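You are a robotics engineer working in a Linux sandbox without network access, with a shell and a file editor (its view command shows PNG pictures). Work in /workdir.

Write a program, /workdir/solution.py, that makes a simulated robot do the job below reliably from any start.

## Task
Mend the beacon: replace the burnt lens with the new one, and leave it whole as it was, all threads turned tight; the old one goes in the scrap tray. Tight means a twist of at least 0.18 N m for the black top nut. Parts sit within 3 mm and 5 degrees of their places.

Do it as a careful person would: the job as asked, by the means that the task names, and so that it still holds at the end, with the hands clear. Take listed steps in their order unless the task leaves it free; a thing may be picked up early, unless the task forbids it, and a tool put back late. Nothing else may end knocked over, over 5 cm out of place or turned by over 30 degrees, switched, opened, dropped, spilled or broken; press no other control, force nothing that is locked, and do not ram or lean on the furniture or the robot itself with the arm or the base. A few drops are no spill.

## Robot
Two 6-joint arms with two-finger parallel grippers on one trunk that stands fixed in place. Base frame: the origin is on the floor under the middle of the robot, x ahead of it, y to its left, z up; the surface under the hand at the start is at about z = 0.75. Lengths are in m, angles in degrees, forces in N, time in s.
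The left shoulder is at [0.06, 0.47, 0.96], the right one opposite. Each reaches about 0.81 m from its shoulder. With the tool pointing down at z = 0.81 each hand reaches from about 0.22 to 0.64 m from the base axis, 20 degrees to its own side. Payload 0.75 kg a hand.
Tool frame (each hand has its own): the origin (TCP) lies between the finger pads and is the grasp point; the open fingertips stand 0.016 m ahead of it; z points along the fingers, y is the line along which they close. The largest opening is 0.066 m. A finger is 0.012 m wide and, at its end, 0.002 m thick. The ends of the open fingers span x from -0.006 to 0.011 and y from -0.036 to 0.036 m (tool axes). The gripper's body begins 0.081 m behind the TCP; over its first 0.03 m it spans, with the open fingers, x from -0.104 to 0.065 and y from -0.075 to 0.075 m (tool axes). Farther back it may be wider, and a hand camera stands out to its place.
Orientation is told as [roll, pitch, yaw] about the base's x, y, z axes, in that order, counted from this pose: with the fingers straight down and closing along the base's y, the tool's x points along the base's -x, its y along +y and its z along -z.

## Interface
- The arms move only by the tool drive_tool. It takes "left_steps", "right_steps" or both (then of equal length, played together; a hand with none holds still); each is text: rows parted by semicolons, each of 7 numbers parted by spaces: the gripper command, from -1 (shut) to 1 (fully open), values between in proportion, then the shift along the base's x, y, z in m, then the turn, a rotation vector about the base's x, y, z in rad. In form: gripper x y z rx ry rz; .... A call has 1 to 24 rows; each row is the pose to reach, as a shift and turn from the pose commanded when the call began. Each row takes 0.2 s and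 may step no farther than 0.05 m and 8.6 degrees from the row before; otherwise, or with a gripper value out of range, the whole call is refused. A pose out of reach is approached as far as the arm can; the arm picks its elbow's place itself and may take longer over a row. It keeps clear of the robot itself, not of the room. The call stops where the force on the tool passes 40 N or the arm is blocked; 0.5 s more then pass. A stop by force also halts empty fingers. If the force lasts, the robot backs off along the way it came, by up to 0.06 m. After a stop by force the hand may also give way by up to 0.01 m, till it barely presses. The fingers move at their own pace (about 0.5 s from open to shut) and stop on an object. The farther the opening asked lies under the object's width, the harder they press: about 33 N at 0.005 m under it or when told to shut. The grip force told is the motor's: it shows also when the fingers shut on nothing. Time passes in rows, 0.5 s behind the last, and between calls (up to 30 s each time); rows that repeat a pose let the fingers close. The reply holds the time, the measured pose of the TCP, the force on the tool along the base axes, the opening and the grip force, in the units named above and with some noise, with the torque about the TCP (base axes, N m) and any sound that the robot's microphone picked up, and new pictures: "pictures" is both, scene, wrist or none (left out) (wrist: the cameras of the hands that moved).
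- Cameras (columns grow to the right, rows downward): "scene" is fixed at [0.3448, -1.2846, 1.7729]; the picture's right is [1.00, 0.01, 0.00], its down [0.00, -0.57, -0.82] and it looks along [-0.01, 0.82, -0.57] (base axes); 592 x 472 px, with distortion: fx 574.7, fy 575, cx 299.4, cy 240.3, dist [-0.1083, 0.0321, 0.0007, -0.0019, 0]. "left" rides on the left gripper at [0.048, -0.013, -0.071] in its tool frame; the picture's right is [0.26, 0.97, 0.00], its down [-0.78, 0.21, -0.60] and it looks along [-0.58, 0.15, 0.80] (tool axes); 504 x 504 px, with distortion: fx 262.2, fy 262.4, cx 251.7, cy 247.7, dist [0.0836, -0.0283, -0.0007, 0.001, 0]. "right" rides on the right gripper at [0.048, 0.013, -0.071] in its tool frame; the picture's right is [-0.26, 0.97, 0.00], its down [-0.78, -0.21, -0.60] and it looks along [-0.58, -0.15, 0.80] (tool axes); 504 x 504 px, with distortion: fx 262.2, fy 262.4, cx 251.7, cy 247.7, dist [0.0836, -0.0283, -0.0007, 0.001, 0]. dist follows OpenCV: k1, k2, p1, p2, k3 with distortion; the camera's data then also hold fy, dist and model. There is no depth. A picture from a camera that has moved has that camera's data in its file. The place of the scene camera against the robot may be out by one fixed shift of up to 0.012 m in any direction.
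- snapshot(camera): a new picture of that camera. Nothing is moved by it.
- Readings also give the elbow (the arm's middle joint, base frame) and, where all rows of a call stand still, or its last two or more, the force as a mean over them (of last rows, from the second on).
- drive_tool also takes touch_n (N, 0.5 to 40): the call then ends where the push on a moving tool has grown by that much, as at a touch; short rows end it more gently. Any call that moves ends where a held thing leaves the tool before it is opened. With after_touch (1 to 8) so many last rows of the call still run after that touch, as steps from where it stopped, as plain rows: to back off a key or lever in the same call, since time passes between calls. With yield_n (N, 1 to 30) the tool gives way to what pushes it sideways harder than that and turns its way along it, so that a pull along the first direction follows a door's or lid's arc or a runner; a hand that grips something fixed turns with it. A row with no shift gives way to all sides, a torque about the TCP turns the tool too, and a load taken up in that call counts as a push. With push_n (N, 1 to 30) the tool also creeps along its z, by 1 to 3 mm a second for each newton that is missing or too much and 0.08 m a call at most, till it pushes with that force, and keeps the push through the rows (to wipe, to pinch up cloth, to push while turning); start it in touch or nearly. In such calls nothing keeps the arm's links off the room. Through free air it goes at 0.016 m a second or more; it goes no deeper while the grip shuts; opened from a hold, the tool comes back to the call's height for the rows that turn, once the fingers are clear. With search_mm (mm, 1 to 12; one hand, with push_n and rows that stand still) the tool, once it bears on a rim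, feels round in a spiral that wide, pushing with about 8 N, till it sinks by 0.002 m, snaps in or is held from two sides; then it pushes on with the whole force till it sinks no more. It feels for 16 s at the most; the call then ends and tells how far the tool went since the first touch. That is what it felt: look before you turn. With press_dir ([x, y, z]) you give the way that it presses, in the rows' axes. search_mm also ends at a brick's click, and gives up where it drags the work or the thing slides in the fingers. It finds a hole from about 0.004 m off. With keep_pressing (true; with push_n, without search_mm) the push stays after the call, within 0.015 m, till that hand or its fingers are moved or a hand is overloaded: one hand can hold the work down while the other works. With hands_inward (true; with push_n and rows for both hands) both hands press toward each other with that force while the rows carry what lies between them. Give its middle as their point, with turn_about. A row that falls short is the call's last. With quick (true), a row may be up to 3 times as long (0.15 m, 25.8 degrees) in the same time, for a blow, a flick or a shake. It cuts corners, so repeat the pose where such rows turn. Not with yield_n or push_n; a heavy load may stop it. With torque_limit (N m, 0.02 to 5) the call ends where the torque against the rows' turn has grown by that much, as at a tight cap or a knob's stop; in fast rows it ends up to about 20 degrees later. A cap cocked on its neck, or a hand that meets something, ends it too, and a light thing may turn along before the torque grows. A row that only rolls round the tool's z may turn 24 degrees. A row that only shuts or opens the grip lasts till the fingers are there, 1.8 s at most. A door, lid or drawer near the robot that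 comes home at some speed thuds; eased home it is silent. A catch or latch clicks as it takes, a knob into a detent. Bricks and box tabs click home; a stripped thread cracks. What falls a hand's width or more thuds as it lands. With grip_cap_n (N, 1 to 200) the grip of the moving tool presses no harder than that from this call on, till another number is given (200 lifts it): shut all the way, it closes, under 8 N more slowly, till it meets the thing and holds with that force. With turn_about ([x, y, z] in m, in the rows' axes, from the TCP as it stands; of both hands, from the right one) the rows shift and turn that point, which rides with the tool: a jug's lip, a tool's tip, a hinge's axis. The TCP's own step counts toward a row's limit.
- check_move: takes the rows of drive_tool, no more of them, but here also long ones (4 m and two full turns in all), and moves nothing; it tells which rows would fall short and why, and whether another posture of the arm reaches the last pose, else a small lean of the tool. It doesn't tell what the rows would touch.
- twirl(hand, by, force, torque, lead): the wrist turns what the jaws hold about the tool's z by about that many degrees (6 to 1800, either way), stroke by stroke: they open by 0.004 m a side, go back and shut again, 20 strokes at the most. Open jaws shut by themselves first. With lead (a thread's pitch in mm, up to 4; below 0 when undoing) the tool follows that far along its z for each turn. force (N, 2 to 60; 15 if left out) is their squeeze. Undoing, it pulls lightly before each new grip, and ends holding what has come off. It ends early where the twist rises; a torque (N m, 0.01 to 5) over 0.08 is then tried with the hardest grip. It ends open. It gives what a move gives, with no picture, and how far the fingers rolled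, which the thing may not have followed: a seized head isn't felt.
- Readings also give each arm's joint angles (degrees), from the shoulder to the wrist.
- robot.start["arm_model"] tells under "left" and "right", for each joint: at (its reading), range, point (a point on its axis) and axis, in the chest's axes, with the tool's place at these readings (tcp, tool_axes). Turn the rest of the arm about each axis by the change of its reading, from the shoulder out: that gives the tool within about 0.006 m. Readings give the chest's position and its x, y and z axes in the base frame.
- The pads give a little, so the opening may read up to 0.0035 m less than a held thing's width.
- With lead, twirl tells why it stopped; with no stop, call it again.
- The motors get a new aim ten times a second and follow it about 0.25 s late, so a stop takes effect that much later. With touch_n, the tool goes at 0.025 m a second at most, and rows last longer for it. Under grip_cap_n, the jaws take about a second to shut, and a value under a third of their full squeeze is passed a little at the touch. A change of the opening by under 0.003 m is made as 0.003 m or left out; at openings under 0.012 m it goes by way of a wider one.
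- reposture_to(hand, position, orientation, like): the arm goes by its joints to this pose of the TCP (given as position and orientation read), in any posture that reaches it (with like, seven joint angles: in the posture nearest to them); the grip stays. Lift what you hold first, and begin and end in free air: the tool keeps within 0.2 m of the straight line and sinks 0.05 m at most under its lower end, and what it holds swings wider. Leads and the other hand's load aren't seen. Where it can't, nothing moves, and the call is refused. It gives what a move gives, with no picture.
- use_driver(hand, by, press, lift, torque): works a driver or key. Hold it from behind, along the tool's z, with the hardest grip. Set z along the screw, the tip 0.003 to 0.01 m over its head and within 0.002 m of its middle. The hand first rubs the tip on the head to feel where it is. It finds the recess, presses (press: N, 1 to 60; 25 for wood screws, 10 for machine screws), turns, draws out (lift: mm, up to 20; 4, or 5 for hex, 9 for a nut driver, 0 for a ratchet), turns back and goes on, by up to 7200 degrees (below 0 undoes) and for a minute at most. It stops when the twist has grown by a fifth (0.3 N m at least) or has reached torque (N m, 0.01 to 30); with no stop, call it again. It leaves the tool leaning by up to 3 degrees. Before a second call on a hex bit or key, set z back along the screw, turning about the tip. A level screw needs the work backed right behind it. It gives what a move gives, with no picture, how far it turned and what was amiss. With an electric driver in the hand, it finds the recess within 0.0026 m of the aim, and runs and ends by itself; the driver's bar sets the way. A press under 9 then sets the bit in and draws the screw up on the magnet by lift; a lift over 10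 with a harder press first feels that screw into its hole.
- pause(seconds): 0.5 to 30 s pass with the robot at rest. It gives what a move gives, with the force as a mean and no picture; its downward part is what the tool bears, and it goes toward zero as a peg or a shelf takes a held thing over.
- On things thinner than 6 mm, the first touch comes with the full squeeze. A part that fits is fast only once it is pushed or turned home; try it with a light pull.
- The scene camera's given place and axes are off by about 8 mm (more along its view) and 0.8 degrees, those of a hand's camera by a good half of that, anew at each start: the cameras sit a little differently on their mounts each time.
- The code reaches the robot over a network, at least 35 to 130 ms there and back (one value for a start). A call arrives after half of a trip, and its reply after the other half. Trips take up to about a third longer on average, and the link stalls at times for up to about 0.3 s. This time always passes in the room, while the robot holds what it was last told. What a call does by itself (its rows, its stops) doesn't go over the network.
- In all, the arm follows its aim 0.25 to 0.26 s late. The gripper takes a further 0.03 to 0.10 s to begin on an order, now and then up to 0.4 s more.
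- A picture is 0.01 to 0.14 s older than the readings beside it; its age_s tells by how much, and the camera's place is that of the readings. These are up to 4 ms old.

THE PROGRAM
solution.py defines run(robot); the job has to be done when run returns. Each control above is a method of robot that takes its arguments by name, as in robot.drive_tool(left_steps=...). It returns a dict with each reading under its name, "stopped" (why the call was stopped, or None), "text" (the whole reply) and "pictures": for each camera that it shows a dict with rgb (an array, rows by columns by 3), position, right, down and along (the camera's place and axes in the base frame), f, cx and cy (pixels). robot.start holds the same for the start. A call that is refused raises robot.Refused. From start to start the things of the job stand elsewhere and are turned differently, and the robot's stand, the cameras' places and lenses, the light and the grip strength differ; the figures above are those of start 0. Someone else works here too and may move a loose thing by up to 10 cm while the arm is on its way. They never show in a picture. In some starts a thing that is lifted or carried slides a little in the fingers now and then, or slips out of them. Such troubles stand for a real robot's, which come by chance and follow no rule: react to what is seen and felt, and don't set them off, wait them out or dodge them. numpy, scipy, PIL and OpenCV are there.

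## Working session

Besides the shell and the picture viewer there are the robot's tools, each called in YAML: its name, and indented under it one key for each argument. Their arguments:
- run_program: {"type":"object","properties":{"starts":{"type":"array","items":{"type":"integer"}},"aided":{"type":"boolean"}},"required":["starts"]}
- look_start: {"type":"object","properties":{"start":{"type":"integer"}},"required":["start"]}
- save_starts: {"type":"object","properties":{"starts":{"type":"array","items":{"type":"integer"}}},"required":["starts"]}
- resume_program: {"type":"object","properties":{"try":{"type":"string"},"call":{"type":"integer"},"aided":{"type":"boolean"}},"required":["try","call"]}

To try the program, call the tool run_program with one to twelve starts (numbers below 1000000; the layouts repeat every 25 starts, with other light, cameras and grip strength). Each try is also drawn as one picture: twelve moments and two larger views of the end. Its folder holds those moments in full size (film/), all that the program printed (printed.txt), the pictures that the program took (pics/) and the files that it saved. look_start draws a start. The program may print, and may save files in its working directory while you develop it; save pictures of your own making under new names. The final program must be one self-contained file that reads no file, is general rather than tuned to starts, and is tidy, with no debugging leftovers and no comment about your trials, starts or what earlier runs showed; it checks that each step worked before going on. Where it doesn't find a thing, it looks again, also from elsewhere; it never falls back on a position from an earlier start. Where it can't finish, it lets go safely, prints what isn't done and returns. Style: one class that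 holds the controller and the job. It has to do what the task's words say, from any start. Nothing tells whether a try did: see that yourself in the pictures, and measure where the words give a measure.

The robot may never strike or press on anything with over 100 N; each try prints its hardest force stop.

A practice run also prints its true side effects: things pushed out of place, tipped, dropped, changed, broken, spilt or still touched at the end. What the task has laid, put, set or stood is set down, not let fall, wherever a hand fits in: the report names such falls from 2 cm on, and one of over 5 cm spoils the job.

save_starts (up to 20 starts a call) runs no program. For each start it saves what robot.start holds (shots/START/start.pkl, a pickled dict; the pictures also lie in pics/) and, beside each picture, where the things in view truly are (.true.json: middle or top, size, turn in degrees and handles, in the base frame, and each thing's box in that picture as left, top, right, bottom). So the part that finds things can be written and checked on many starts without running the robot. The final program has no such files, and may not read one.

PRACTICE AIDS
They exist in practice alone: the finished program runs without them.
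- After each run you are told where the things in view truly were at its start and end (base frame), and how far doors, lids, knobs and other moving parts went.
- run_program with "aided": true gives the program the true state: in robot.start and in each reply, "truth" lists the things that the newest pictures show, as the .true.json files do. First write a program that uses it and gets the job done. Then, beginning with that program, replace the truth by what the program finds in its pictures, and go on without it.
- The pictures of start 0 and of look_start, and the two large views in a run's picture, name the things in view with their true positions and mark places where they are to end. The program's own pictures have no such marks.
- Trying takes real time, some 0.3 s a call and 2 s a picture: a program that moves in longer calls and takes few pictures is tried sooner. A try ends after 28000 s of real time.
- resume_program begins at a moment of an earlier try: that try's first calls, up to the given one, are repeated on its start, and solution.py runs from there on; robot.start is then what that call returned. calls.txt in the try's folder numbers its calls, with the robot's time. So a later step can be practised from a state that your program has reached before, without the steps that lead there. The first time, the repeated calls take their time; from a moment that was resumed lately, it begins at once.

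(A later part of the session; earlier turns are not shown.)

```bash
cd /workdir && sed -n 1,480p src/c_job.py
```

```text
# ---- what the planner works with

def upright(position):
    return pose(position=position)


def rest_pose(side):
    return pose(tool_rotation(-side, 0.1), [0.21, 0.33 * side, 1.07])


def holding(name, lean):
    """A part's pose in the frame of a tool that grips it with this lean against its axis."""
    R, height = tool_rotation(0, lean).T, GRIP_HEIGHT[name] if np.cos(lean) > -0.5 else HEIGHT[name] / 2
    return pose(R, PAD * [name != "nut", 1, 1] - height * R[:, 2])


def middle_of(name, place):
    return apply(place, HEIGHT[name] / 2 * UP)


def centred(name, rotation, middle):
    return pose(rotation, middle - HEIGHT[name] / 2 * rotation[..., 2])


def flipped(name, place):
    return place @ pose(pitched(np.pi), HEIGHT[name] * UP)


def aligned(rotation, axis):
    """The rotation, tilted a little so that its z lies along axis."""
    return turn(np.cross(rotation[:3, 2], axis)) @ rotation[:3, :3]


def settled(name, place):
    """A measured pose, less the tilt that is only noise. Of the parts, only the nut has a top and a bottom."""
    if place[2, 2] < -0.3 and name != "nut":
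        place = flipped(name, place)
    axis = place[:3, 2]
    true = np.sign(axis[2]) * UP if abs(axis[2]) > 0.993 else unit(axis * [1, 1, 0]) if abs(axis[2]) < 0.2 else axis
    return centred(name, aligned(place, true), middle_of(name, place))


def hull_of(radius, height):
    return np.vstack([radius * ring(24), radius * ring(24) + height * UP])


def hand_spheres():
    """The open hand as rows of centre (tool frame) and radius."""
    fingers = [tip + t * (root - tip) for hull in finger_hulls(OPEN) for tip, root in zip(hull[[0, 1, 2, 0]], hull[3:])
               for t in (0, 0.2, 0.45, 0.8, 1.2)]
    body = grid([-0.08, -0.04, 0, 0.04], [-0.05, 0, 0.05], [-0.106], [0.025])
    return np.vstack([np.c_[fingers, np.zeros(len(fingers))], body, [0.05, 0, -0.085, 0.022], [0, 0, -0.15, 0.05]])


def distance_to(solid, points):
    """A solid is a pose and, in its frame, a square's half width, a radius around that, and its lower and upper end."""
    T, half, radius, low, high = solid
    x, y, z = np.moveaxis(apply(inverse(T), points), -1, 0)
    side = np.hypot((abs(x) - half).clip(0), (abs(y) - half).clip(0)) - radius
    return np.hypot(side.clip(0), np.maximum(low - z, z - high).clip(0))


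def cell(points):
    x, y = (np.moveaxis(points[..., :2] - [MAP_X[0], MAP_Y[0]], -1, 0) / CELL).round().astype(int)
    return x.clip(0, len(MAP_X) - 1), y.clip(0, len(MAP_Y) - 1)


def penalty(value, fine, least):
    return ((fine - value) / (fine - least)).clip(0, 2) ** 2 + BARRED * (value < least)


def cheapest(cost):
    return np.unravel_index(cost.argmin(), cost.shape)


def require(condition, trouble):
    if not condition:
        raise RuntimeError(trouble)


class BeaconRepair:
    def __init__(self, robot):
        self.robot, self.random = robot, np.random.default_rng(0)
        self.arms = [self.make_arm(hand) for hand in HANDS]
        self.read(robot.start)
        # For each arm six joint offsets and a shift of its foot; then the beacon's x, y, z and turn.
        spread = np.r_[np.radians([1.2, 1.0, 1.2, 3.0, 2.5, 3.0]), 0.004, 0.004, 0.003]
        self.state, self.covariance = np.zeros(22), np.diag(np.r_[spread, spread, np.zeros(4)] ** 2)
        self.stack, self.unscrewed, self.tight = list(BROKEN), 0.0, False
        self.places = {name: upright([0.4, 0.0, TABLE]) for name in ("new", "tray")}
        self.missing, self.refuted, self.home = {"beacon", "new", "tray"}, [], None
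        self.votes = np.zeros((len(MAP_X), len(MAP_Y)))
        self.vote(self.votes)
        self.surveyed, self.checked, self.troubles = False, False, Counter()

    # ---- readings and the calibrated arms

    def make_arm(self, hand):
        start, first = self.robot.start, 9 * HANDS.index(hand)
        model, chest = start["arm_model"][hand], np.array(start["chest position"])
        points = chest + np.array(model["point"])[JOINTS]
        T = pose(np.transpose(model["tool_axes"]), chest + model["tcp"])
        links = length(np.diff([points[1], points[2], points[4], T[:3, 3]], axis=0))
        arm = SimpleNamespace(hand=hand, side=np.sign(points[1, 1]), shoulder=points[1], errors=slice(first, first + 9),
                              links=np.array([0, *links[:2], 0, links[2], 0]), grip=1.0, part=None, held=None,
                              resting=True, mounts=[])
        q = arm.sighted = backward(arm, T)
        arm.signs = np.sign((chain(arm, q)[1] * np.array(model["axis"])[JOINTS]).sum(1))
        arm.zero = q - arm.signs * np.radians(model["at"])[JOINTS]
        arm.limits = np.sort(arm.signs * np.radians(np.add(model["range"], [2, -2]))[JOINTS].T + arm.zero, 0)
        arm.mount = inverse(forward(arm, q)) @ make_view(start["pictures"][hand]).T
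        return arm

    def read(self, reply):
        """Takes in a reply; the tool's pose, which is told more finely, refines the joint angles."""
        for arm in self.arms:
            told = {key[len(arm.hand) + 1:]: value for key, value in reply.items() if key.startswith(arm.hand)}
            q = arm.signs * np.radians(told["joint angles"])[JOINTS] + arm.zero
            rotation = Rotation.from_euler("xyz", told["orientation"], degrees=True).as_matrix() @ TOOL_DOWN
            weight = np.array([20, 20, 20, 4, 4, 4])
            miss, J = weight * gap(pose(rotation, told["position"]), forward(arm, q)), weight[:, None] * motions(arm, q)
            arm.q, arm.angles = q + np.linalg.solve(J.T @ J + np.eye(6), J.T @ miss), list(told["joint angles"])
            arm.width, arm.push, arm.twist = told["width"], told["contact_force"][2], told["torque"][2]
        return reply

    def tool(self, arm, q=None, state=None):
        """Where the tool truly is at the joint readings q."""
        errors = (self.state if state is None else state)[arm.errors]
        return shifted(forward(arm, (arm.q if q is None else q) + errors[:6]), errors[6:])

    def joints_for(self, arm, goal):
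        errors = self.state[arm.errors]
        return backward(arm, shifted(goal, -errors[6:])) - errors[:6]

    def camera(self, view, state=None):
        return self.tool(view.arm, view.q, state) @ view.arm.mount

    def beacon(self, state=None):
        state = self.state if state is None else state
        return pose(yawed(state[21]), state[18:21])

    def on_rod(self, height):
        return upright(self.state[18:21] + height * UP)

    def at_rod(self, place):
        return length(place[:2, 3] - self.state[18:20]) < 0.02

    def facing_beacon(self, T):
        return pose(T[..., :3, :3], self.state[18:21] - 0.225 * T[..., :3, 2])

    def seat(self, name):
        """The height in the beacon at which a part sits, or will sit."""
        below = self.stack[:self.stack.index(name)] if name in self.stack else self.stack
        return seat_height(below) + (name == "nut") * PITCH * np.clip(self.unscrewed, 0, THREAD_TURNS)

    def load(self, arm):
        return self.tool(arm) @ arm.held

    def azimuth(self, arm, point):
        return np.arctan2(*(point - arm.shoulder)[1::-1])

    # ---- moving

    def give(self, arm, q):
        """How far each joint sags under the weight it bears, and how far friction holds it back."""
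        T, axes, points = chain(arm, q)
        wrist, tip = ((np.cross(UP, point - points) * axes).sum(1) for point in (points[4], T[:3, 3]))
        sag = -np.radians(0.7) * wrist - (SOFTNESS + np.radians(3.3) * (arm.part == "beacon")) * tip
        return sag, DEAD_BAND + np.minimum(0.62 * abs(sag), 0.02) * np.eye(6)[1]

    def anchor(self, arm):
        """Commands the pose that the arm is in; rows count from the commanded pose, which a stop leaves unknown."""
        arm.command = forward(arm, arm.q + self.give(arm, arm.q)[0])
        angles = Rotation.from_matrix(arm.command[:3, :3] @ TOOL_DOWN).as_euler("xyz", degrees=True)
        self.read(self.robot.reposture_to(hand=arm.hand, position=arm.command[:3, 3].tolist(),
                                          orientation=angles.tolist(), like=arm.angles))

    def drive(self, arm, track, **options):
        """Sends the joints along track, each led by its sag and friction. Tells why it stopped, if it did."""
        for first in range(0, len(track), 24):
            last, aims = arm.q, []
            slack = backward(arm, arm.command) - arm.q - self.give(arm, arm.q)[0]
            for q in np.clip(track[first:first + 24], *arm.limits):
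                way = np.sign(q - last) * (abs(q - last) > 2e-4)
                last = np.where(way != 0, q, last)
                sag, band = self.give(arm, last)
                slack = np.where(way != 0, way * np.clip(way * slack, 0.9 * band, band + 0.005), slack)
                aims.append(forward(arm, last + slack + sag))
            rows = ";".join(" ".join(f"{v:.6f}" for v in (arm.grip, *gap(aim, arm.command))) for aim in aims)
            stopped = self.read(self.robot.drive_tool(**{f"{arm.hand}_steps": rows}, **options))["stopped"]
            arm.command = aims[-1]
            if stopped or "push_n" in options:
                self.anchor(arm)
            if arm.part and arm.width < 1.3 * RADIUS[arm.part]:
                name, arm.part = arm.part, None
                self.lose(name, self.load(arm)[:3, 3])
                raise RuntimeError(f"the {TITLE[name]} slipped out of the fingers")
            if stopped:
                return stopped
        return None

    def between(self, arm, start, end, t):
        """Joint angles at the fractions t of the tool's straight way between two postures."""
        start, end, t = start[..., None, :], end[..., None, :], t[:, None]
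        a, b = (self.tool(arm, q)[..., :3, 3] for q in (start, end))
        return self.joints_for(arm, pose(self.tool(arm, start + t * (end - start))[..., :3, :3], a + t * (b - a)))

    def line(self, arm, start, end, pace):
        way = gap(self.tool(arm, end), self.tool(arm, start))
        rows = int(1.5 * max(length(way[:3]) / pace, length(way[3:]) / 0.1, length(end - start) / 0.12)) + 1
        t = np.linspace(0, 1, rows + 1)[1:]
        return self.between(arm, start, end, t * t * (3 - 2 * t))

    def move(self, arm, goal, pace=0.015, **options):
        return self.drive(arm, self.line(arm, arm.q, self.joints_for(arm, goal), pace), **options)

    def rise(self, arm, height, pace=0.015, **options):
        return self.move(arm, shifted(self.tool(arm), height * UP), pace, **options)

    def reach(self, arm, goal, pace=0.015, **options):
        """Goes straight to goal and makes up for what the soft joints leave out."""
        for _ in range(3):
            require(not self.move(arm, goal, pace, **options), "the hand met something")
            if length(gap(goal, self.tool(arm))[:3]) < 0.002:
                return
        require(length(gap(goal, self.tool(arm))[:3]) < 0.005, "the hand didn't get to its place")

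    def aim(self, arm, point, target):
        """Swings a point (tool frame) over target with the wrist alone, whose joints make the finest steps."""
        for _ in range(6):
            miss, J = jacobian(lambda q: (apply(self.tool(arm, q), point) - target)[:2], arm.q)
            if length(miss) < 0.0005:
                return
            self.drive(arm, [arm.q - np.r_[0, 0, 0, 0.85 * np.linalg.solve(J[:, 3:5], miss).clip(-0.03, 0.03), 0]])

    def open(self, arm):
        arm.grip, arm.part = 1.0, None
        self.drive(arm, [arm.q])

    def shut(self, arm, name, force):
        arm.grip = -1.0
        self.drive(arm, [arm.q] * 3, grip_cap_n=force)
        return abs(arm.width + 0.0015 - 2 * RADIUS[name]) < 0.004

    def lower(self, arm, floor):
        """Lowers the load till it stands on something, and tells how far above the height floor that is."""
        after = self.load(arm)[2, 3]
        for attempt in range(4):
            before, goal = after, min(after, floor) - 0.006
            stopped = self.rise(arm, goal - before, 0.003, touch_n=4)
            after = self.load(arm)[2, 3]
            if (stopped or after > goal + 0.003) and (after < floor + 0.002 or attempt and after > before - 0.001):
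                break
        return after - floor

    # ---- planning

    def solids(self, arm):
        """What the hand keeps clear of. A lamp hangs over the back of the table and a shelf stands at its left end."""
        beacon, top = self.beacon(), seat_height(self.stack[:4])
        doubt = min(0.1, 0.01 + 2 * np.sqrt(self.covariance[18, 18])) * ("beacon" in self.missing)
        front, side = self.corner
        return [(upright(TABLE * UP), 2, 0, -1, 0), (upright([PLATFORM_FRONT - 1, 0, 0]), 1, 0, 0, PLATFORM_TOP),
                (upright([front + LAMP_BACK + 1, 0, 0]), 1, 0, LAMP_LOW, 2),
                (upright([front + HOOK_BACK + 1, side + SHELF_GAP + 1, 0]), 1, 0, HOOK_LOW, 2),
                (upright([front + SHELF_BACK + 1, side + SHELF_GAP + 1, 0]), 1, 0, 0, 2),
                (rest_pose(-arm.side) @ upright([-0.02, 0, 0]), 0, 0.1, -0.25, 0.016),
                (beacon, PLATE_HALF, 0, -0.03, PLATE_TOP), (beacon, 0, LENS_R + doubt, 0, top),
                (beacon, 0, NUT_R + doubt, 0, ROD_TOP + 0.018 * ("nut" in self.stack) + min(doubt, 0.03)),
                *[(place, 0, RADIUS[name], 0, HEIGHT[name]) for name, place in self.places.items()
                  if name != "tray" and name not in self.missing]]

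    def strain(self, arm, q, loaded=False):
        """What postures cost: little with joints and hand well clear, BARRED or more where they are out of bounds."""
        spare = np.minimum(q - arm.limits[0], arm.limits[1] - q).min(-1)
        cost = (penalty(spare, 0.25, 0.03) + 2 * penalty(q[..., 2], 0.75, 0.33) + penalty(q[..., 4], 0.6, 0.25)
                + penalty(-abs(q[..., 3]), -0.5, -1.8) + 0.05 * q[..., 5] ** 2)
        possible, spheres, errors = cost < BARRED, HAND_SPHERES, self.state[arm.errors]
        if loaded:
            size = np.hypot(RADIUS[arm.part], HEIGHT[arm.part] / 2)
            spheres = np.vstack([spheres, np.r_[middle_of(arm.part, arm.held), size]])
        T, _, joints = chain(arm, q[possible] + errors[:6])
        forearm = joints[:, 4:5] + np.array([[0], [0.3], [0.6]]) * (joints[:, 2:3] - joints[:, 4:5])
        points = np.concatenate([apply(T, spheres[:, :3]), forearm], 1) + errors[6:]
        radii = np.r_[spheres[:, 3], 0.05, 0.045, 0.045]
        near = sum(2 * penalty((distance_to(solid, points) - radii).min(1), 0.02, 0.002) for solid in self.solids(arm))
        over_clutter = (1 - (self.space[cell(points)] - radii) / 0.015).clip(0, 1)
        low = ((TABLE + 0.07 + radii - points[..., 2]) / 0.04).clip(0, 1) ** 2
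        cost[possible] += near + (over_clutter * low) @ (0.15 + 300 * radii)
        return cost

    def rate(self, arm, poses):
        """The strain of tool poses; once a trouble recurs, chance has a say, so that the choice changes."""
        cost = self.strain(arm, self.joints_for(arm, poses))
        return cost + 0.3 * (max(self.troubles.values(), default=1) - 1) * self.random.random(cost.shape)

    def travel(self, arm, goal):
        """Takes the best way to goal by two corners, each above or drawn back from an end. The other arm makes room."""
        def corners(T, scatter):
            back, height = grid([0, 0.07, 0.15], [0, 0.9, 0.97, 1.03]).T[..., None]
            homeward = unit(np.array([0, 0.2 * arm.side, T[2, 3]]) - T[:3, 3])
            shift = back * homeward + (height - T[2, 3]).clip(0) * UP
            return self.joints_for(arm, shifted(T, shift + self.random.normal(0, scatter, shift.shape)))

        def leg_cost(start, end):
            strain = self.strain(arm, self.between(arm, start, end, np.linspace(0, 1, 17)[1:]), bool(arm.part))
            far = length((self.tool(arm, end) - self.tool(arm, start))[..., :3, 3]) + 0.02 * length(end - start)
            return far * (1 + strain.mean(-1)) + BARRED * (strain.max(-1) > worst)

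        for other in self.arms:
            if other is not arm:
                self.rest(other)
        worst = self.strain(arm, arm.q[None], bool(arm.part))[0] + BARRED / 2
        end, least, stops = self.joints_for(arm, goal), BARRED, None
        for scatter in (0, 0.02, 0.04, 0.04, 0.07, 0.07, 0.1, 0.1):
            first, second = corners(self.tool(arm), scatter), corners(goal, scatter)
            cost = leg_cost(arm.q, first)[:, None] + leg_cost(first[:, None], second) + leg_cost(second, end)
            if cost.min() < least:
                least, stops = cost.min(), [arm.q, first[cheapest(cost)[0]], second[cheapest(cost)[1]], end]
            if least < 1 + 10 * scatter:
                break
        require(stops, "there is no clear way for the hand")
        arm.resting = False
        legs = [self.line(arm, a, b, 0.035) for a, b in zip(stops, stops[1:]) if length(b - a) > 1e-3]
        require(not self.drive(arm, np.vstack(legs or [end])), "the hand met something on its way")

    def rest(self, arm):
        if not arm.resting:
            self.travel(arm, rest_pose(arm.side))
            arm.resting = True

    def grips(self, arm, places, held):
        """For each place and heading, the tool's pose with a part so held standing there, and what that costs."""
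        T = places[:, None] @ pose(yawed(HEADINGS)) @ inverse(held)
        lean = np.arccos(np.clip(-T[..., 2, 2], -1, 1))
        cost, steep = np.full(lean.shape, BARRED), T[lean < 1]
        if self.at_rod(places[0]):
            lift = self.state[20] + CLEAR + 0.03 - steep[:, 2:3, 3]
            ways, askew = [shifted(steep, lift * UP), self.facing_beacon(steep)], 6 * lean ** 2 + 15 * lean ** 4
        else:
            ways, askew = [shifted(steep, HOVER * UP), steep @ upright(-HOVER * UP)], 1.5 * lean ** 2
        cost[lean < 1] = self.rate(arm, np.array([steep, *ways])).sum(0)
        return T, cost + askew

    def spots(self, room, clear):
        """Places on the table with this much room around them, clear of the beacon and the loose things."""
        spots = grid(MAP_X[::4], MAP_Y[::4], [TABLE])
        free = self.room[cell(spots)] > room
        for axis in (self.state[18:20], self.state[18:20] if self.home is None else self.home):
            free &= length(spots[:, :2] - axis) > clear
        for name in self.places.keys() - self.missing:
            free &= length((spots - middle_of(name, self.places[name]))[:, :2]) > room + 0.02 + RADIUS[name]
        require(free.any(), "there is no room on the table")
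        return spots[free]

    def berths(self):
        """Places where the beacon can stand aside."""
        self.vote(100 * (distance_to((self.beacon(), PLATE_HALF, 0.02, -1, 1), grid(MAP_X, MAP_Y, [TABLE])) == 0))
        spots = self.spots(0.06, 0.12)
        plate = grid(*[np.linspace(-PLATE_HALF, PLATE_HALF, 7)] * 2, [0]) @ yawed(-self.state[21])
        return spots, penalty(self.room[cell(spots[:, None] + plate)].min(1), 0.025, 0.004)

    def parking(self, name, origin, goal):
        """Some places where a part may stand or lie on its way from origin to goal, and what each costs."""
        spots = self.spots(0.04, 0.125)
        cost = 3 * (length(spots - origin) + length(spots - goal)) + penalty(self.room[cell(spots)], 0.07, 0.04)
        order = np.argsort(cost)
        keep = np.r_[order[:30], order[30::max(1, len(order) // 40)]]
        lying = centred(name, yawed(HEADINGS[::2]) @ pitched(np.pi / 2), spots[keep[::4], None] + RADIUS[name] * UP)
        return np.vstack([upright(spots[keep]), *lying]), np.r_[cost[keep], np.repeat(cost[keep[::4]] + 3, 8)]

    # ---- looking

    def look(self, arm):
        view = make_view(self.robot.snapshot(camera=arm.hand)["pictures"][arm.hand])
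        view.arm, view.q = arm, arm.q
        if len(arm.mounts) < 3:
            self.calibrate_camera(arm, view)
        for hull in finger_hulls(arm.width):
            cover(view, apply(inverse(arm.mount), hull))
        if arm.part:
            seen = measure(view, arm.part, [], inverse(arm.mount) @ arm.held, 16)
            if seen.score > 0.6:
                arm.held = arm.mount @ seen.T
            cover(view, apply(inverse(arm.mount) @ arm.held, hull_of(RADIUS[arm.part], HEIGHT[arm.part])))
        return view

    def calibrate_camera(self, arm, view):
        """Finds how the camera sits on its mount from the outline of the fingers."""
        edges, T = finger_outline(arm.width), inverse(forward(arm, arm.q)) @ view.T
        across, deep = np.arange(-0.012, 0.0121, 0.001), np.arange(-0.021, 0.0211, 0.0015)
        shift = best_shift(view, inverse(T), edges[edges[:, 2] > -0.01], grid(across, across, deep) @ T[:3, :3])
        arm.mounts.append(fit(view, lambda eye: edges, shifted(inverse(T), shift), [0.004] * 3 + [0.005] * 3))
        best = max(arm.mounts, key=lambda mount: mount.score)
        if best.score > 0.7:
            arm.mount = inverse(best.T)

    def view_of(self, arm, target, swing=0.0, lean=0.25, distance=0.26):
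        """Looks at target as nearly from that side, with that lean and from that far as the arm well can."""
        swings, leans, distances = grid(swing + np.arange(-1.2, 1.3, 0.3), lean + np.arange(-0.2, 0.7, 0.2),
                                        distance + np.arange(-0.06, 0.2, 0.06)).T
        R = tool_rotation(self.azimuth(arm, target) + swings, leans)
        T = pose(R, target - R @ arm.mount[:3, 3] - distances[:, None] * (R @ GAZE))
        cost = self.rate(arm, T) + 2 * (swings - swing) ** 2 + 2 * abs(leans - lean) + 10 * abs(distances - distance)
        if cost.min() < BARRED:
            self.travel(arm, T[cost.argmin()])
        return self.look(arm)

    def nearest_arms(self, point):
        return sorted(self.arms, key=lambda arm: length(point - arm.shoulder))

    def search(self, hint):
        """Views of the place hinted at from several sides, then of the whole table."""
        near, far = self.nearest_arms(hint)
        for arm, swing in ((near, 0), (near, 1.2), (near, -1.2), (far, 0)):
            yield self.view_of(arm, hint, swing, distance=0.32)
        for arm in (far, near):
            for x, y, swing in ((0.35, 0.0, 0.5), (0.55, 0.05, -0.5), (0.5, 0.25, 0.0), (0.33, 0.25, -0.8)):
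                yield self.view_of(arm, np.array([x, y * arm.side, TABLE]), swing * arm.side, 0.2, 0.38)

    def locate(self, view, name, seen, expected):
        """The pose that a fit stands for. The outlines of the nut and the tray tell little of distance and tilt."""
        eye, place = self.camera(view)[:3, 3], settled(name, self.camera(view) @ seen.T)
        rotation, middle = place[:3, :3], middle_of(name, place)
        height = max(middle[2], TABLE + HEIGHT[name] / 2 - 0.003)
        if name in ("nut", "tray"):
            rotation = aligned(place, UP) if name == "tray" else expected[:3, :3]
            height = middle_of(name, expected)[2]
        return centred(name, rotation, eye + (middle - eye) * (height - eye[2]) / (middle[2] - eye[2]))

    def confirm(self, view, name, place, span):
        """The pose of a thing that shows within span pixels of where it is expected, or None."""
        seen = measure(view, name, self.stack, inverse(self.camera(view)) @ place, span)
        if seen.score > 0.6 and likeness(view, name, self.stack, seen.T[None])[0] > 0.45:
            return self.locate(view, name, seen, place)
        return None

    def study_nut(self, middle):
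        """One outline fits two attitudes of the nut, so it is looked at from two sides. Tells its pose, or None."""
        views = [self.view_of(self.nearest_arms(middle)[0], middle, swing, 0.55, 0.17) for swing in (-0.8, 0.8)]
        cameras, rotations = np.array([self.camera(view) for view in views]), attitudes("nut", 10)
        fits = [[measure(view, "nut", [], inverse(camera) @ centred("nut", R, middle), 24, tilt=1e-3)
                 for view, camera in zip(views, cameras)] for R in rotations]
        scores = np.array([[seen.score for seen in pair] for pair in fits]).prod(1)
        rays = unit(middle_of("nut", cameras @ [seen.T for seen in fits[scores.argmax()]]) - cameras[:, :3, 3])
        across = np.eye(3) - rays[:, :, None] * rays[:, None]
        middle = middle + np.linalg.solve(across.sum(0) + 0.03 * np.eye(3),
                                          np.einsum("kij,kj->i", across, cameras[:, :3, 3] - middle))
        middle[2] = max(middle[2], TABLE + 0.011 + 0.0025 * (scores.argmax() > 1))
        return centred("nut", rotations[scores.argmax()], middle) if scores.max() > 0.45 else None

    def is_on_rod(self, view, name, within):
        place = self.on_rod(self.seat(name))
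        seen = self.confirm(view, name, place, 4)
        return seen is not None and length(seen[:3, 3] - place[:3, 3]) < within

    def shows(self, view, place, radius, colour):
        """Whether the ground in a circle around place has this colour, as far as it is in sight."""
        pixels = to_pixels(view, apply(inverse(self.camera(view)) @ place, np.vstack([radius * ring(36), [0, 0, 0]])))
        seen = in_sight(view, pixels)
        return (seen & ~marked(view.masks[colour], pixels)).sum() <= 0.2 * seen.sum()

    def sight_beacon(self, view):
        to_camera = inverse(self.camera(view))
        seen = measure(view, "beacon", self.stack, to_camera @ self.beacon(), 6)
        if seen.score < 0.7 or "beacon" in self.missing:
            seen = detect(view, "beacon", self.stack, to_camera) or seen
        return seen.score > 0.6 and self.learn(view, seen)

    def learn(self, view, seen):
        """Refines the arm's errors and the beacon's place by a fit of the beacon, unless that makes no sense."""
        def miss(state):
            return gap(inverse(self.camera(view, state) @ seen.T) @ self.beacon(state) @ quarters, np.eye(4))

        arm, turned = view.arm, inverse(self.beacon()) @ self.camera(view) @ seen.T
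        quarters = pose(yawed(np.round(np.arctan2(turned[1, 0], turned[0, 0]) * 2 / np.pi) * np.pi / 2))
        noise = 4 * seen.covariance + np.diag([3e-4] * 3 + [2e-3] * 3) ** 2
        drift = np.zeros(22)
```

```bash
cd /workdir && sed -n 480,951p src/c_job.py
```

```text
        drift = np.zeros(22)
        drift[arm.errors] = np.r_[0.0007 + 0.002 * abs(view.q - arm.sighted), [2e-4] * 3]
        for slid, twisted in ((0.001, 0.02), (0.05, 0.5)):
            drift[18:] = slid, slid, 0, twisted
            state, covariance = self.state, self.covariance + np.diag(drift ** 2)
            for _ in range(3):
                y, H = jacobian(miss, state)
                y, weight = y + H @ (self.state - state), np.linalg.inv(H @ covariance @ H.T + noise)
                gain = covariance @ H.T @ weight
                state = self.state - gain @ y
            if y @ weight @ y < 40:
                self.state, self.covariance, arm.sighted = state, covariance - gain @ H @ covariance, view.q
                return True
        return False

    def chart(self, view):
        """Notes where the table shows bare. Shiny walls mirror the wood, so it has to show past the air above, too."""
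        to_camera = inverse(self.camera(view))
        cover(view, apply(to_camera @ self.beacon(), hull_of(LENS_R, ROD_TOP + 0.01)))
        points = apply(to_camera, grid(MAP_X, MAP_Y, [TABLE, TABLE + 0.04])).reshape(-1, 2, 3)
        pixels = to_pixels(view, points)
        seen, wood = in_sight(view, pixels).all(1) & (length(points[:, 0]) < 0.65), marked(view.masks[WOOD], pixels)
        self.vote(seen * np.select([wood.all(1), wood[:, 0]], [2, -0.5], -1))

    def vote(self, votes):
        """Updates how far each cell is from anything but bare table (room), and from anything bulky (space)."""
        self.votes = self.votes + votes.reshape(self.votes.shape)
        bare = np.pad(self.votes[1:-1, 1:-1] > 0, 1)
        self.corner = MAP_X[np.argmax(bare.sum(1) > 40)], MAP_Y[np.argmax((MAP_Y > 0.245) & (bare.sum(0) < 10))]
        low = ndimage.binary_closing(bare, iterations=2) | (MAP_X < self.corner[0] + 0.02)[:, None]
        self.room, self.space = (CELL * ndimage.distance_transform_edt(free) for free in (bare, low))

    def spot(self, view, name):
        """Looks for a missing thing on the table."""
        taken = [middle_of(other, place) for other, place in self.places.items()
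                 if other not in self.missing and "tray" not in (name, other)]
        taken += [point for other, point in self.refuted if other == name]
        return detect(view, name, self.stack, inverse(self.camera(view)), taken)

    def lose(self, name, hint):
        self.missing.add(name)
        if name == "beacon":
            self.state[18:20] = hint[:2]
        else:
            self.places[name] = upright([*hint[:2], TABLE])

    def find_beacon(self, views=()):
        """Finds the beacon and studies it with both hands, which calibrates them. Returns the views taken."""
        hint = np.r_[self.state[18:20], TABLE + 0.07]
        self.covariance[18:], self.covariance[:, 18:] = 0, 0
        self.covariance[18:, 18:] = np.diag([0.3, 0.3, 0.02, 1.0]) ** 2
        require(any(map(self.sight_beacon, itertools.chain(views, self.search(hint)))), "the beacon isn't to be seen")
        views = []
        for arm in sorted(self.arms, key=lambda arm: arm.resting):
            for swing, lean in ((0, 0.4), (0.7 * arm.side, 0.1), (-0.7 * arm.side, 0.25)):
                views.append(self.view_of(arm, self.state[18:21] + 0.07 * UP, swing, lean))
                self.sight_beacon(views[-1])
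        perch = HEIGHT["new"] - PLATE_LOW
        foot = TABLE + perch * (self.state[20] > TABLE + perch / 2)
        gain = self.covariance[20] / (self.covariance[20, 20] + 0.0005 ** 2)
        self.state = self.state + gain * (foot - self.state[20])
        self.covariance = self.covariance - np.outer(gain, self.covariance[20])
        self.missing.discard("beacon")
        return views

    def find(self, name):
        hint = self.places[name][:3, 3]
        if name != "tray" and "nut" not in self.stack and length(hint[:2] - self.state[18:20]) < 0.05:
            view = self.view_of(self.nearest_arms(hint)[0], self.state[18:21] + 0.1 * UP)
            if self.sight_beacon(view) and self.is_on_rod(view, name, 0.008):
                self.stack.append(name)
                self.missing.remove(name)
                del self.places[name]
                return
        for view in self.search(hint):
            self.chart(view)
            found = self.spot(view, name)
            if found:
                place = self.locate(view, name, found, self.places[name])
                self.places[name] = self.study_nut(middle_of(name, place)) if name == "nut" else place
                if self.places[name] is not None:
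                    self.missing.remove(name)
                    return
                self.refuted.append((name, middle_of(name, place)))
                self.lose(name, hint)
        self.refuted = []
        raise RuntimeError(f"the {TITLE[name]} isn't to be seen")

    def survey(self):
        views = []
        for arm in self.arms:
            views.append(self.look(arm))
            self.anchor(arm)
            self.move(arm, shifted(self.tool(arm), [min(0.0, 0.25 - self.tool(arm)[0, 3]), 0, 0]), 0.035)
        for arm in self.arms:
            arm.resting = False
            self.rest(arm)
        for arm in self.arms:
            views.append(self.look(arm))
            self.travel(arm, pose(tool_rotation(-0.1 * arm.side), [0.30, 0.12 * arm.side, 1.08]))
            views.append(self.look(arm))
        self.state[18:21] = 0.4, 0.05, TABLE
        views += self.find_beacon(views[::-1])
        for view in views:
            self.chart(view)
        for name in ("tray", "new"):
            finds = [(found, view) for view in views if (found := self.spot(view, name))]
            if finds:
                found, view = max(finds, key=lambda pair: pair[0].merit * pair[0].share - length(pair[0].T[:3, 3]))
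                self.places[name] = self.locate(view, name, found, self.places[name])
                self.missing.remove(name)
        self.surveyed = True

    def face_beacon(self, arm, T):
        """Looks at the beacon with the tool turned as in T."""
        self.travel(arm, self.facing_beacon(T))
        view = self.look(arm)
        if not self.sight_beacon(view):
            self.missing.add("beacon")
            raise RuntimeError("the beacon isn't where it was")
        return view

    # ---- moving parts

    def shift(self, name, to_tray=False, park=False):
        """Takes a part to the rod or the tray, by way of the table if it is to wait or no one grip serves both ends."""
        origin = self.on_rod(self.seat(name)) if name in self.stack else self.places[name]
        origins = np.array([origin, flipped(name, origin)][:1 + (name != "nut" and abs(origin[2, 2]) < 0.7)])
        goal = self.tray_floor() if to_tray else self.on_rod(self.seat(name))
        spots, detour = self.parking(name, origin[:3, 3], goal[:3, 3])
        leans = LEANS if origin[2, 2] > 0.9 else np.r_[LEANS, RIGHTING_LEANS]
        options = [(arm, holding(name, lean)) for arm in self.arms for lean in leans]
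        takes = [self.grips(arm, origins, held) for arm, held in options]
        put = np.array([self.grips(arm, goal[None], held)[1].min() for arm, held in options])
        stop = np.array([self.grips(arm, spots, held)[1].min(1) for arm, held in options])
        relay = np.full(len(options), np.inf)
        for _ in range(3):
            onward = detour + 2 + (stop + np.minimum(put, relay)[:, None]).min(0)
            relay = (stop + onward).min(1)
        costs = np.array([put + BARRED * park, relay]) + [cost.min() for _, cost in takes]
        require(costs.min() < BARRED, f"no grip serves to move the {TITLE[name]}")
        park, best = cheapest(costs)
        arm, (T, cost) = options[best][0], takes[best]
        self.pick(arm, name, origins[cheapest(cost)[0]], T[cheapest(cost)])
        if park:
            self.set_down(arm, spots, onward, WOOD)
        elif to_tray:
            self.set_down(arm, goal[None], np.zeros(1), RED)
        else:
            self.thread(arm)

    def tray_floor(self):
        return upright([*self.places["tray"][:2, 3], TABLE + TRAY_FLOOR])

    def in_tray(self, name):
        return abs(apply(inverse(self.places["tray"]), middle_of(name, self.places[name]))[:2]).max() < 0.04

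    def pick(self, arm, name, place, T):
        held, stacked = inverse(T) @ place, name in self.stack
        if stacked:
            self.face_beacon(arm, T)
            place = self.on_rod(self.seat(name))
        self.travel(arm, place @ inverse(held) @ upright(-HOVER * UP))
        if not stacked:
            expected, place = place, self.confirm(self.look(arm), name, place, 30)
            if place is None:
                self.refuted.append((name, middle_of(name, expected)))
                self.lose(name, expected[:3, 3])
                raise RuntimeError(f"the {TITLE[name]} isn't where it was")
            self.places[name] = place
            place = place if place[:3, 2] @ expected[:3, 2] > 0 else flipped(name, place)
            place = pose(aligned(expected, place[:3, 2]), place[:3, 3])
            self.move(arm, place @ inverse(held) @ upright(-0.035 * UP))
        self.close_in(arm, place @ inverse(held))
        if not self.shut(arm, name, 25):
            if not stacked:
                self.lose(name, place[:3, 3])
            raise RuntimeError(f"the fingers missed the {TITLE[name]}")
        arm.held = inverse(self.tool(arm)) @ place
        if stacked:
            self.stack.pop()
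        else:
            del self.places[name]
        arm.part, self.checked = name, False
        self.rise(arm, 0.015, 0.006)
        if stacked and name == "nut" and arm.push < -9 and self.unscrewed < THREAD_TURNS + 3:
            self.rise(arm, place[2, 3] - self.load(arm)[2, 3], 0.004)
            self.stack.append(name)
            self.unscrewed, arm.part = THREAD_TURNS - 1, None
            raise RuntimeError("the nut isn't free yet")
        self.lift_clear(arm)

    def close_in(self, arm, goal):
        self.reach(arm, goal, 0.008, touch_n=15)
        self.aim(arm, PAD, apply(goal, PAD))

    def lift_clear(self, arm):
        load = self.load(arm)
        height = self.state[20] + CLEAR if self.at_rod(load) else max(TABLE + HOVER, load[2, 3] + 0.02)
        if height > load[2, 3]:
            require(not self.rise(arm, height - load[2, 3], 0.01), f"the {TITLE[arm.part]} is caught")
        self.look(arm)

    def bearing(self, arm, place, above):
        """The tool's pose that has the load over this place, with its axis as there."""
        return pose(aligned(self.load(arm), place[:3, 2]), place[:3, 3] + above * UP) @ inverse(arm.held)

    def set_down(self, arm, places, costs, ground):
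        name, (T, cost) = arm.part, self.grips(arm, places, arm.held)
        best = cheapest(cost + costs[:, None])
        require(cost[best] < BARRED, f"the {TITLE[name]} can't be set down as it is held")
        place = places[best[0]]
        self.travel(arm, shifted(T[best], HOVER * UP))
        spot = upright([*middle_of(name, place)[:2], TABLE])
        free = self.shows(self.look(arm), spot, 0.042 if ground == RED else 0.034, ground)
        if free:
            self.move(arm, self.bearing(arm, place, 0.035))
            self.move(arm, self.bearing(arm, place, 0.008), 0.008, touch_n=10)
            free = abs(self.lower(arm, place[2, 3])) < 0.008
        if not free:
            if ground == RED:
                self.lose("tray", place[:3, 3])
            self.vote(-100 * (length(grid(MAP_X, MAP_Y) - place[:2, 3]) < 0.03))
            raise RuntimeError(f"the place for the {TITLE[name]} isn't as it was")
        self.places[name] = settled(name, self.load(arm))
        self.let_go(arm)
        seen = self.confirm(self.look(arm), name, self.places[name], 16)
        if seen is None:
            self.lose(name, place[:3, 3])
        else:
            self.places[name] = seen

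    def let_go(self, arm):
        arm.part = None
        self.anchor(arm)
        self.open(arm)
        back = self.tool(arm) @ upright(-HOVER * UP)
        if self.joints_for(arm, back)[2] > 0.25:
            self.move(arm, back, 0.012)

    def thread(self, arm):
        """Sets the load on the rod and slides it down to its seat."""
        name, seat = arm.part, self.seat(arm.part)
        T, cost = self.grips(arm, self.on_rod(seat)[None], arm.held)
        require(cost.min() < BARRED, f"the {TITLE[name]} can't be put on as it is held")
        self.face_beacon(arm, T[cheapest(cost)])
        self.travel(arm, self.bearing(arm, self.on_rod(0), CLEAR))
        self.reach(arm, self.bearing(arm, self.on_rod(0), ROD_TOP + 0.007), 0.005)
        self.sight_beacon(self.look(arm))
        self.aim(arm, arm.held[:3, 3], self.state[18:21])
        entered = self.state[20] + ROD_TOP - 0.0023
        self.rise(arm, entered - 0.007 - self.load(arm)[2, 3], 0.003, touch_n=4)
        if self.load(arm)[2, 3] > entered:
            self.drive(arm, [arm.q] * 2, push_n=6, search_mm=4, press_dir=[0, 0, -1])
            require(self.load(arm)[2, 3] < entered, f"the {TITLE[name]} didn't go onto the rod")
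        floor = self.state[20] + seat
        if self.load(arm)[2, 3] > floor + 0.008:
            self.rise(arm, floor + 0.006 - self.load(arm)[2, 3], 0.008, touch_n=12)
        require(self.lower(arm, floor) < 0.005, f"the {TITLE[name]} didn't slide home")
        self.stack.append(name)
        self.let_go(arm)

    def carry_beacon(self, targets, costs):
        """Lifts the whole beacon by its sounder and stands it on the table at the best of these places."""
        options = []
        for arm, lean in itertools.product(self.arms, LEANS[:3]):
            T, cost = self.grips(arm, self.on_rod(0)[None], holding("beacon", lean))
            ways = (targets - self.state[18:21])[:, None]
            cost = cost + self.rate(arm, shifted(T, ways)) + self.rate(arm, shifted(T, ways + 0.07 * UP)) + 6 * lean
            cost += 10 * length(ways) + 2 * costs[:, None]
            options.append((cost.min(), arm, T[0, cheapest(cost)[1]], targets[cheapest(cost)[0]]))
        cost, arm, T, target = min(options, key=lambda option: option[0])
        require(cost < BARRED, "no grip serves to move the beacon")
        held = inverse(T) @ self.on_rod(0)
        self.face_beacon(arm, T)
        self.travel(arm, self.on_rod(0) @ inverse(held) @ upright(-0.04 * UP))
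        self.close_in(arm, self.on_rod(0) @ inverse(held))
        require(self.shut(arm, "beacon", 200), "the fingers missed the beacon")
        arm.part, arm.held, start = "beacon", inverse(self.tool(arm)) @ self.beacon(), self.tool(arm)
        way = target - self.state[18:21]
        try:
            for shift in (0.022 * UP, way * [1, 1, 0] + 0.022 * UP):
                require(not self.move(arm, shifted(start, shift), 0.008), "the beacon met something")
        finally:
            if arm.part:
                self.lower(arm, TABLE)
                self.lose("beacon", self.load(arm)[:3, 3])
                self.state[20] = self.load(arm)[2, 3]
                self.let_go(arm)

    # ---- the nut

    def plan_strokes(self):
        """The arm, the hold and the headings of the longest strokes that can be made about the rod."""
        nut, options = self.on_rod(self.seat("nut")), []
        for arm, lean in itertools.product(self.arms, np.radians([0, 7, 12, 20])):
            swings, azimuth = np.radians(np.arange(0, 136, 9)), self.azimuth(arm, nut[:3, 3])
            T = nut @ pose(yawed(azimuth + np.outer(swings, [-1, 1]))) @ inverse(holding("nut", lean))
            cost = np.maximum.accumulate(self.rate(arm, T).max(1)) + 10 / (swings + 1e-3) + 8 * lean + (lean > 0)
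            options.append((cost.min(), arm, holding("nut", lean), azimuth, swings[cost.argmin()]))
        cost, arm, held, azimuth, swing = min(options, key=lambda option: option[0])
        require(cost < BARRED, "no hand can turn the nut")
        if not self.sight_beacon(self.view_of(arm, nut[:3, 3] - 0.08 * UP, lean=0.1, distance=0.24)):
            self.missing.add("beacon")
            raise RuntimeError("the beacon isn't where it was")
        self.travel(arm, self.on_rod(self.seat("nut")) @ pose(yawed(azimuth)) @ inverse(held))
        return SimpleNamespace(arm=arm, held=held, middle=pose(yawed(azimuth)), swing=swing)

    def swing_of(self, stroke):
        T = inverse(stroke.middle) @ self.tool(stroke.arm) @ stroke.held
        return np.arctan2(T[1, 0], T[0, 0])

    def wind(self, stroke, swing, **options):
        """Turns the hand about the rod to this swing, counterclockwise from above. Tells why it stopped, if it did."""
        arm, before, rod = stroke.arm, self.swing_of(stroke), self.on_rod(0)
        plumb = stroke.held[2, 2] < -0.999
        angles = np.linspace(0, swing - before, int(abs(swing - before) / (0.36 if plumb else 0.11)) + 2)[1:]
        if plumb:
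            track = arm.q - np.outer(angles, np.eye(6)[5])
        else:
            track = self.joints_for(arm, rod @ pose(yawed(angles)) @ inverse(rod) @ self.tool(arm))
        stopped = self.drive(arm, track, **options)
        self.unscrewed += (arm.grip < 0) * (self.swing_of(stroke) - before) / (2 * np.pi)
        return stopped

    def regrip(self, stroke, swing, force):
        arm = stroke.arm
        if arm.grip < 0:
            self.open(arm)
        require(not self.wind(stroke, swing), "the hand met something")
        self.sight_beacon(self.look(arm))
        nut = self.on_rod(self.seat("nut")) @ stroke.middle @ pose(yawed(self.swing_of(stroke)))
        if length(gap(nut @ inverse(stroke.held), self.tool(arm))[:3]) > 0.002:
            self.reach(arm, nut @ inverse(stroke.held), 0.005)
        self.aim(arm, apply(stroke.held, GRIP_HEIGHT["nut"] * UP), nut[:3, 3])
        if not self.shut(arm, "nut", force):
            self.missing.add("beacon")
            raise RuntimeError("the fingers missed the nut")

    def unscrew(self):
        stroke = self.plan_strokes()
        while self.unscrewed < THREAD_TURNS + 0.4:
            self.regrip(stroke, -stroke.swing, 200)
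            left = 2 * np.pi * (THREAD_TURNS + 0.45 - self.unscrewed)
            require(not self.wind(stroke, min(stroke.swing, left - stroke.swing)), "the nut didn't turn")
        self.let_go(stroke.arm)

    def tighten(self):
        """Runs the nut down with a grip that slips before the beacon turns, then draws it tight by small steps."""
        stroke, drags, snug = self.plan_strokes(), [], False
        arm, self.unscrewed = stroke.arm, min(self.unscrewed, THREAD_TURNS)
        while not self.tight:
            if self.unscrewed < -2.5:
                self.unscrewed = THREAD_TURNS
                raise RuntimeError("the nut doesn't draw tight")
            self.regrip(stroke, min(0.4, stroke.swing) if snug else stroke.swing, 200 if snug else 18)
            drag = np.median(drags) if drags else 0.07
            if snug:
                twists = []
                while len(twists) < 2 or len(twists) < 6 and np.mean(twists[-2:]) < 0.28:
                    self.wind(stroke, self.swing_of(stroke) - 0.09)
                    twists.append(arm.twist - drag)
                self.tight, snug = np.mean(twists[-2:]) > 0.24, False
            elif self.unscrewed > THREAD_TURNS - 0.5:
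                self.wind(stroke, -stroke.swing, push_n=3, press_dir=[0, 0, -1])
            else:
                snug = bool(self.wind(stroke, -stroke.swing, torque_limit=0.2)) or arm.twist > drag + 0.15
                drags += [arm.twist] * (not snug)
        self.unscrewed = 0.0
        self.let_go(arm)

    # ---- the job

    def check(self):
        """Looks the finished work over."""
        view = self.view_of(self.nearest_arms(self.state[18:21])[0], self.state[18:21] + 0.09 * UP, lean=0.45)
        require(self.sight_beacon(view), "the beacon isn't where it was")
        colours = likeness(view, "beacon", MENDED, (inverse(self.camera(view)) @ self.beacon())[None])[0]
        require(colours > 0.5 and self.is_on_rod(view, "nut", 0.005), "the beacon doesn't look whole")
        floor = self.tray_floor()[:3, 3]
        view = self.view_of(self.nearest_arms(floor)[0], floor)
        for name in ("tray", "burnt"):
            seen = self.confirm(view, name, self.places[name], 10)
            if seen is None:
                self.lose(name, floor)
            else:
                self.places[name] = seen
        self.checked = True

    def step(self):
        """Does what is next, going by how things stand; False once nothing is left."""
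        holder = next((arm for arm in self.arms if arm.part), None)
        sound = self.stack == MENDED[:len(self.stack)]
        if not self.surveyed:
            self.survey()
        elif holder:
            self.lift_clear(holder)
            self.set_down(holder, *self.parking(holder.part, self.load(holder)[:3, 3], self.state[18:21]), WOOD)
        elif "beacon" in self.missing:
            self.find_beacon()
        elif "new" in self.missing and self.state[20] > TABLE + 0.015:
            self.home = self.state[18:20].copy() if self.home is None else self.home
            self.lose("new", self.home)
            self.carry_beacon(*self.berths())
        elif self.missing:
            self.find(min(self.missing))
        elif self.home is not None and length(self.places["new"][:2, 3] - self.home) < 0.11:
            self.shift("new", park=True)
        elif self.home is not None and length(self.state[18:20] - self.home) > 0.015:
            self.carry_beacon(np.array([[*self.home, TABLE]]), np.zeros(1))
        elif self.home is not None:
            self.home = None
        elif not sound and self.stack[-1] == "nut" and self.unscrewed < THREAD_TURNS + 0.4:
            self.unscrew()
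        elif not sound:
            self.shift(self.stack[-1], to_tray=self.stack[-1] == "burnt", park=self.stack[-1] != "burnt")
        elif not self.in_tray("burnt"):
            self.shift("burnt", to_tray=True)
        elif self.stack != MENDED:
            self.shift(MENDED[len(self.stack)])
        elif not self.tight:
            self.tighten()
        elif not self.checked:
            self.check()
        else:
            return False
        return True

    def recover(self):
        for arm in self.arms:
            self.anchor(arm)
            if arm.grip < 0 and not arm.part:
                self.open(arm)

    def leave(self):
        for arm in self.arms:
            if arm.part:
                self.lower(arm, TABLE)
                self.let_go(arm)
        for arm in self.arms:
            self.rest(arm)

    def undone(self):
        burnt_away = "burnt" in self.places and not self.missing & {"burnt", "tray"} and self.in_tray("burnt")
        tasks = (("the burnt lens isn't in the scrap tray", burnt_away), ("the new lens isn't in", "new" in self.stack),
                 ("the beacon isn't whole", len(self.stack) == len(MENDED)), ("the nut isn't drawn tight", self.tight),
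                 ("the work isn't checked", self.checked))
        return [task for task, done in tasks if not done]

    def attempt(self, action):
        try:
            return action()
        except (RuntimeError, np.linalg.LinAlgError, self.robot.Refused) as trouble:
            print(f"Trouble: {trouble}.")
            self.troubles[str(trouble)] += 1
            if action != self.recover:
                self.attempt(self.recover)
            return True

    def run(self):
        for _ in range(100):
            if max(self.troubles.values(), default=0) > 5 or not self.attempt(self.step):
                break
        self.attempt(self.leave)
        print("Not done: " + "; ".join(self.undone()) + "." if self.undone() else "The beacon is mended.")


HAND_SPHERES = hand_spheres()


def run(robot):
    BeaconRepair(robot).run()
```

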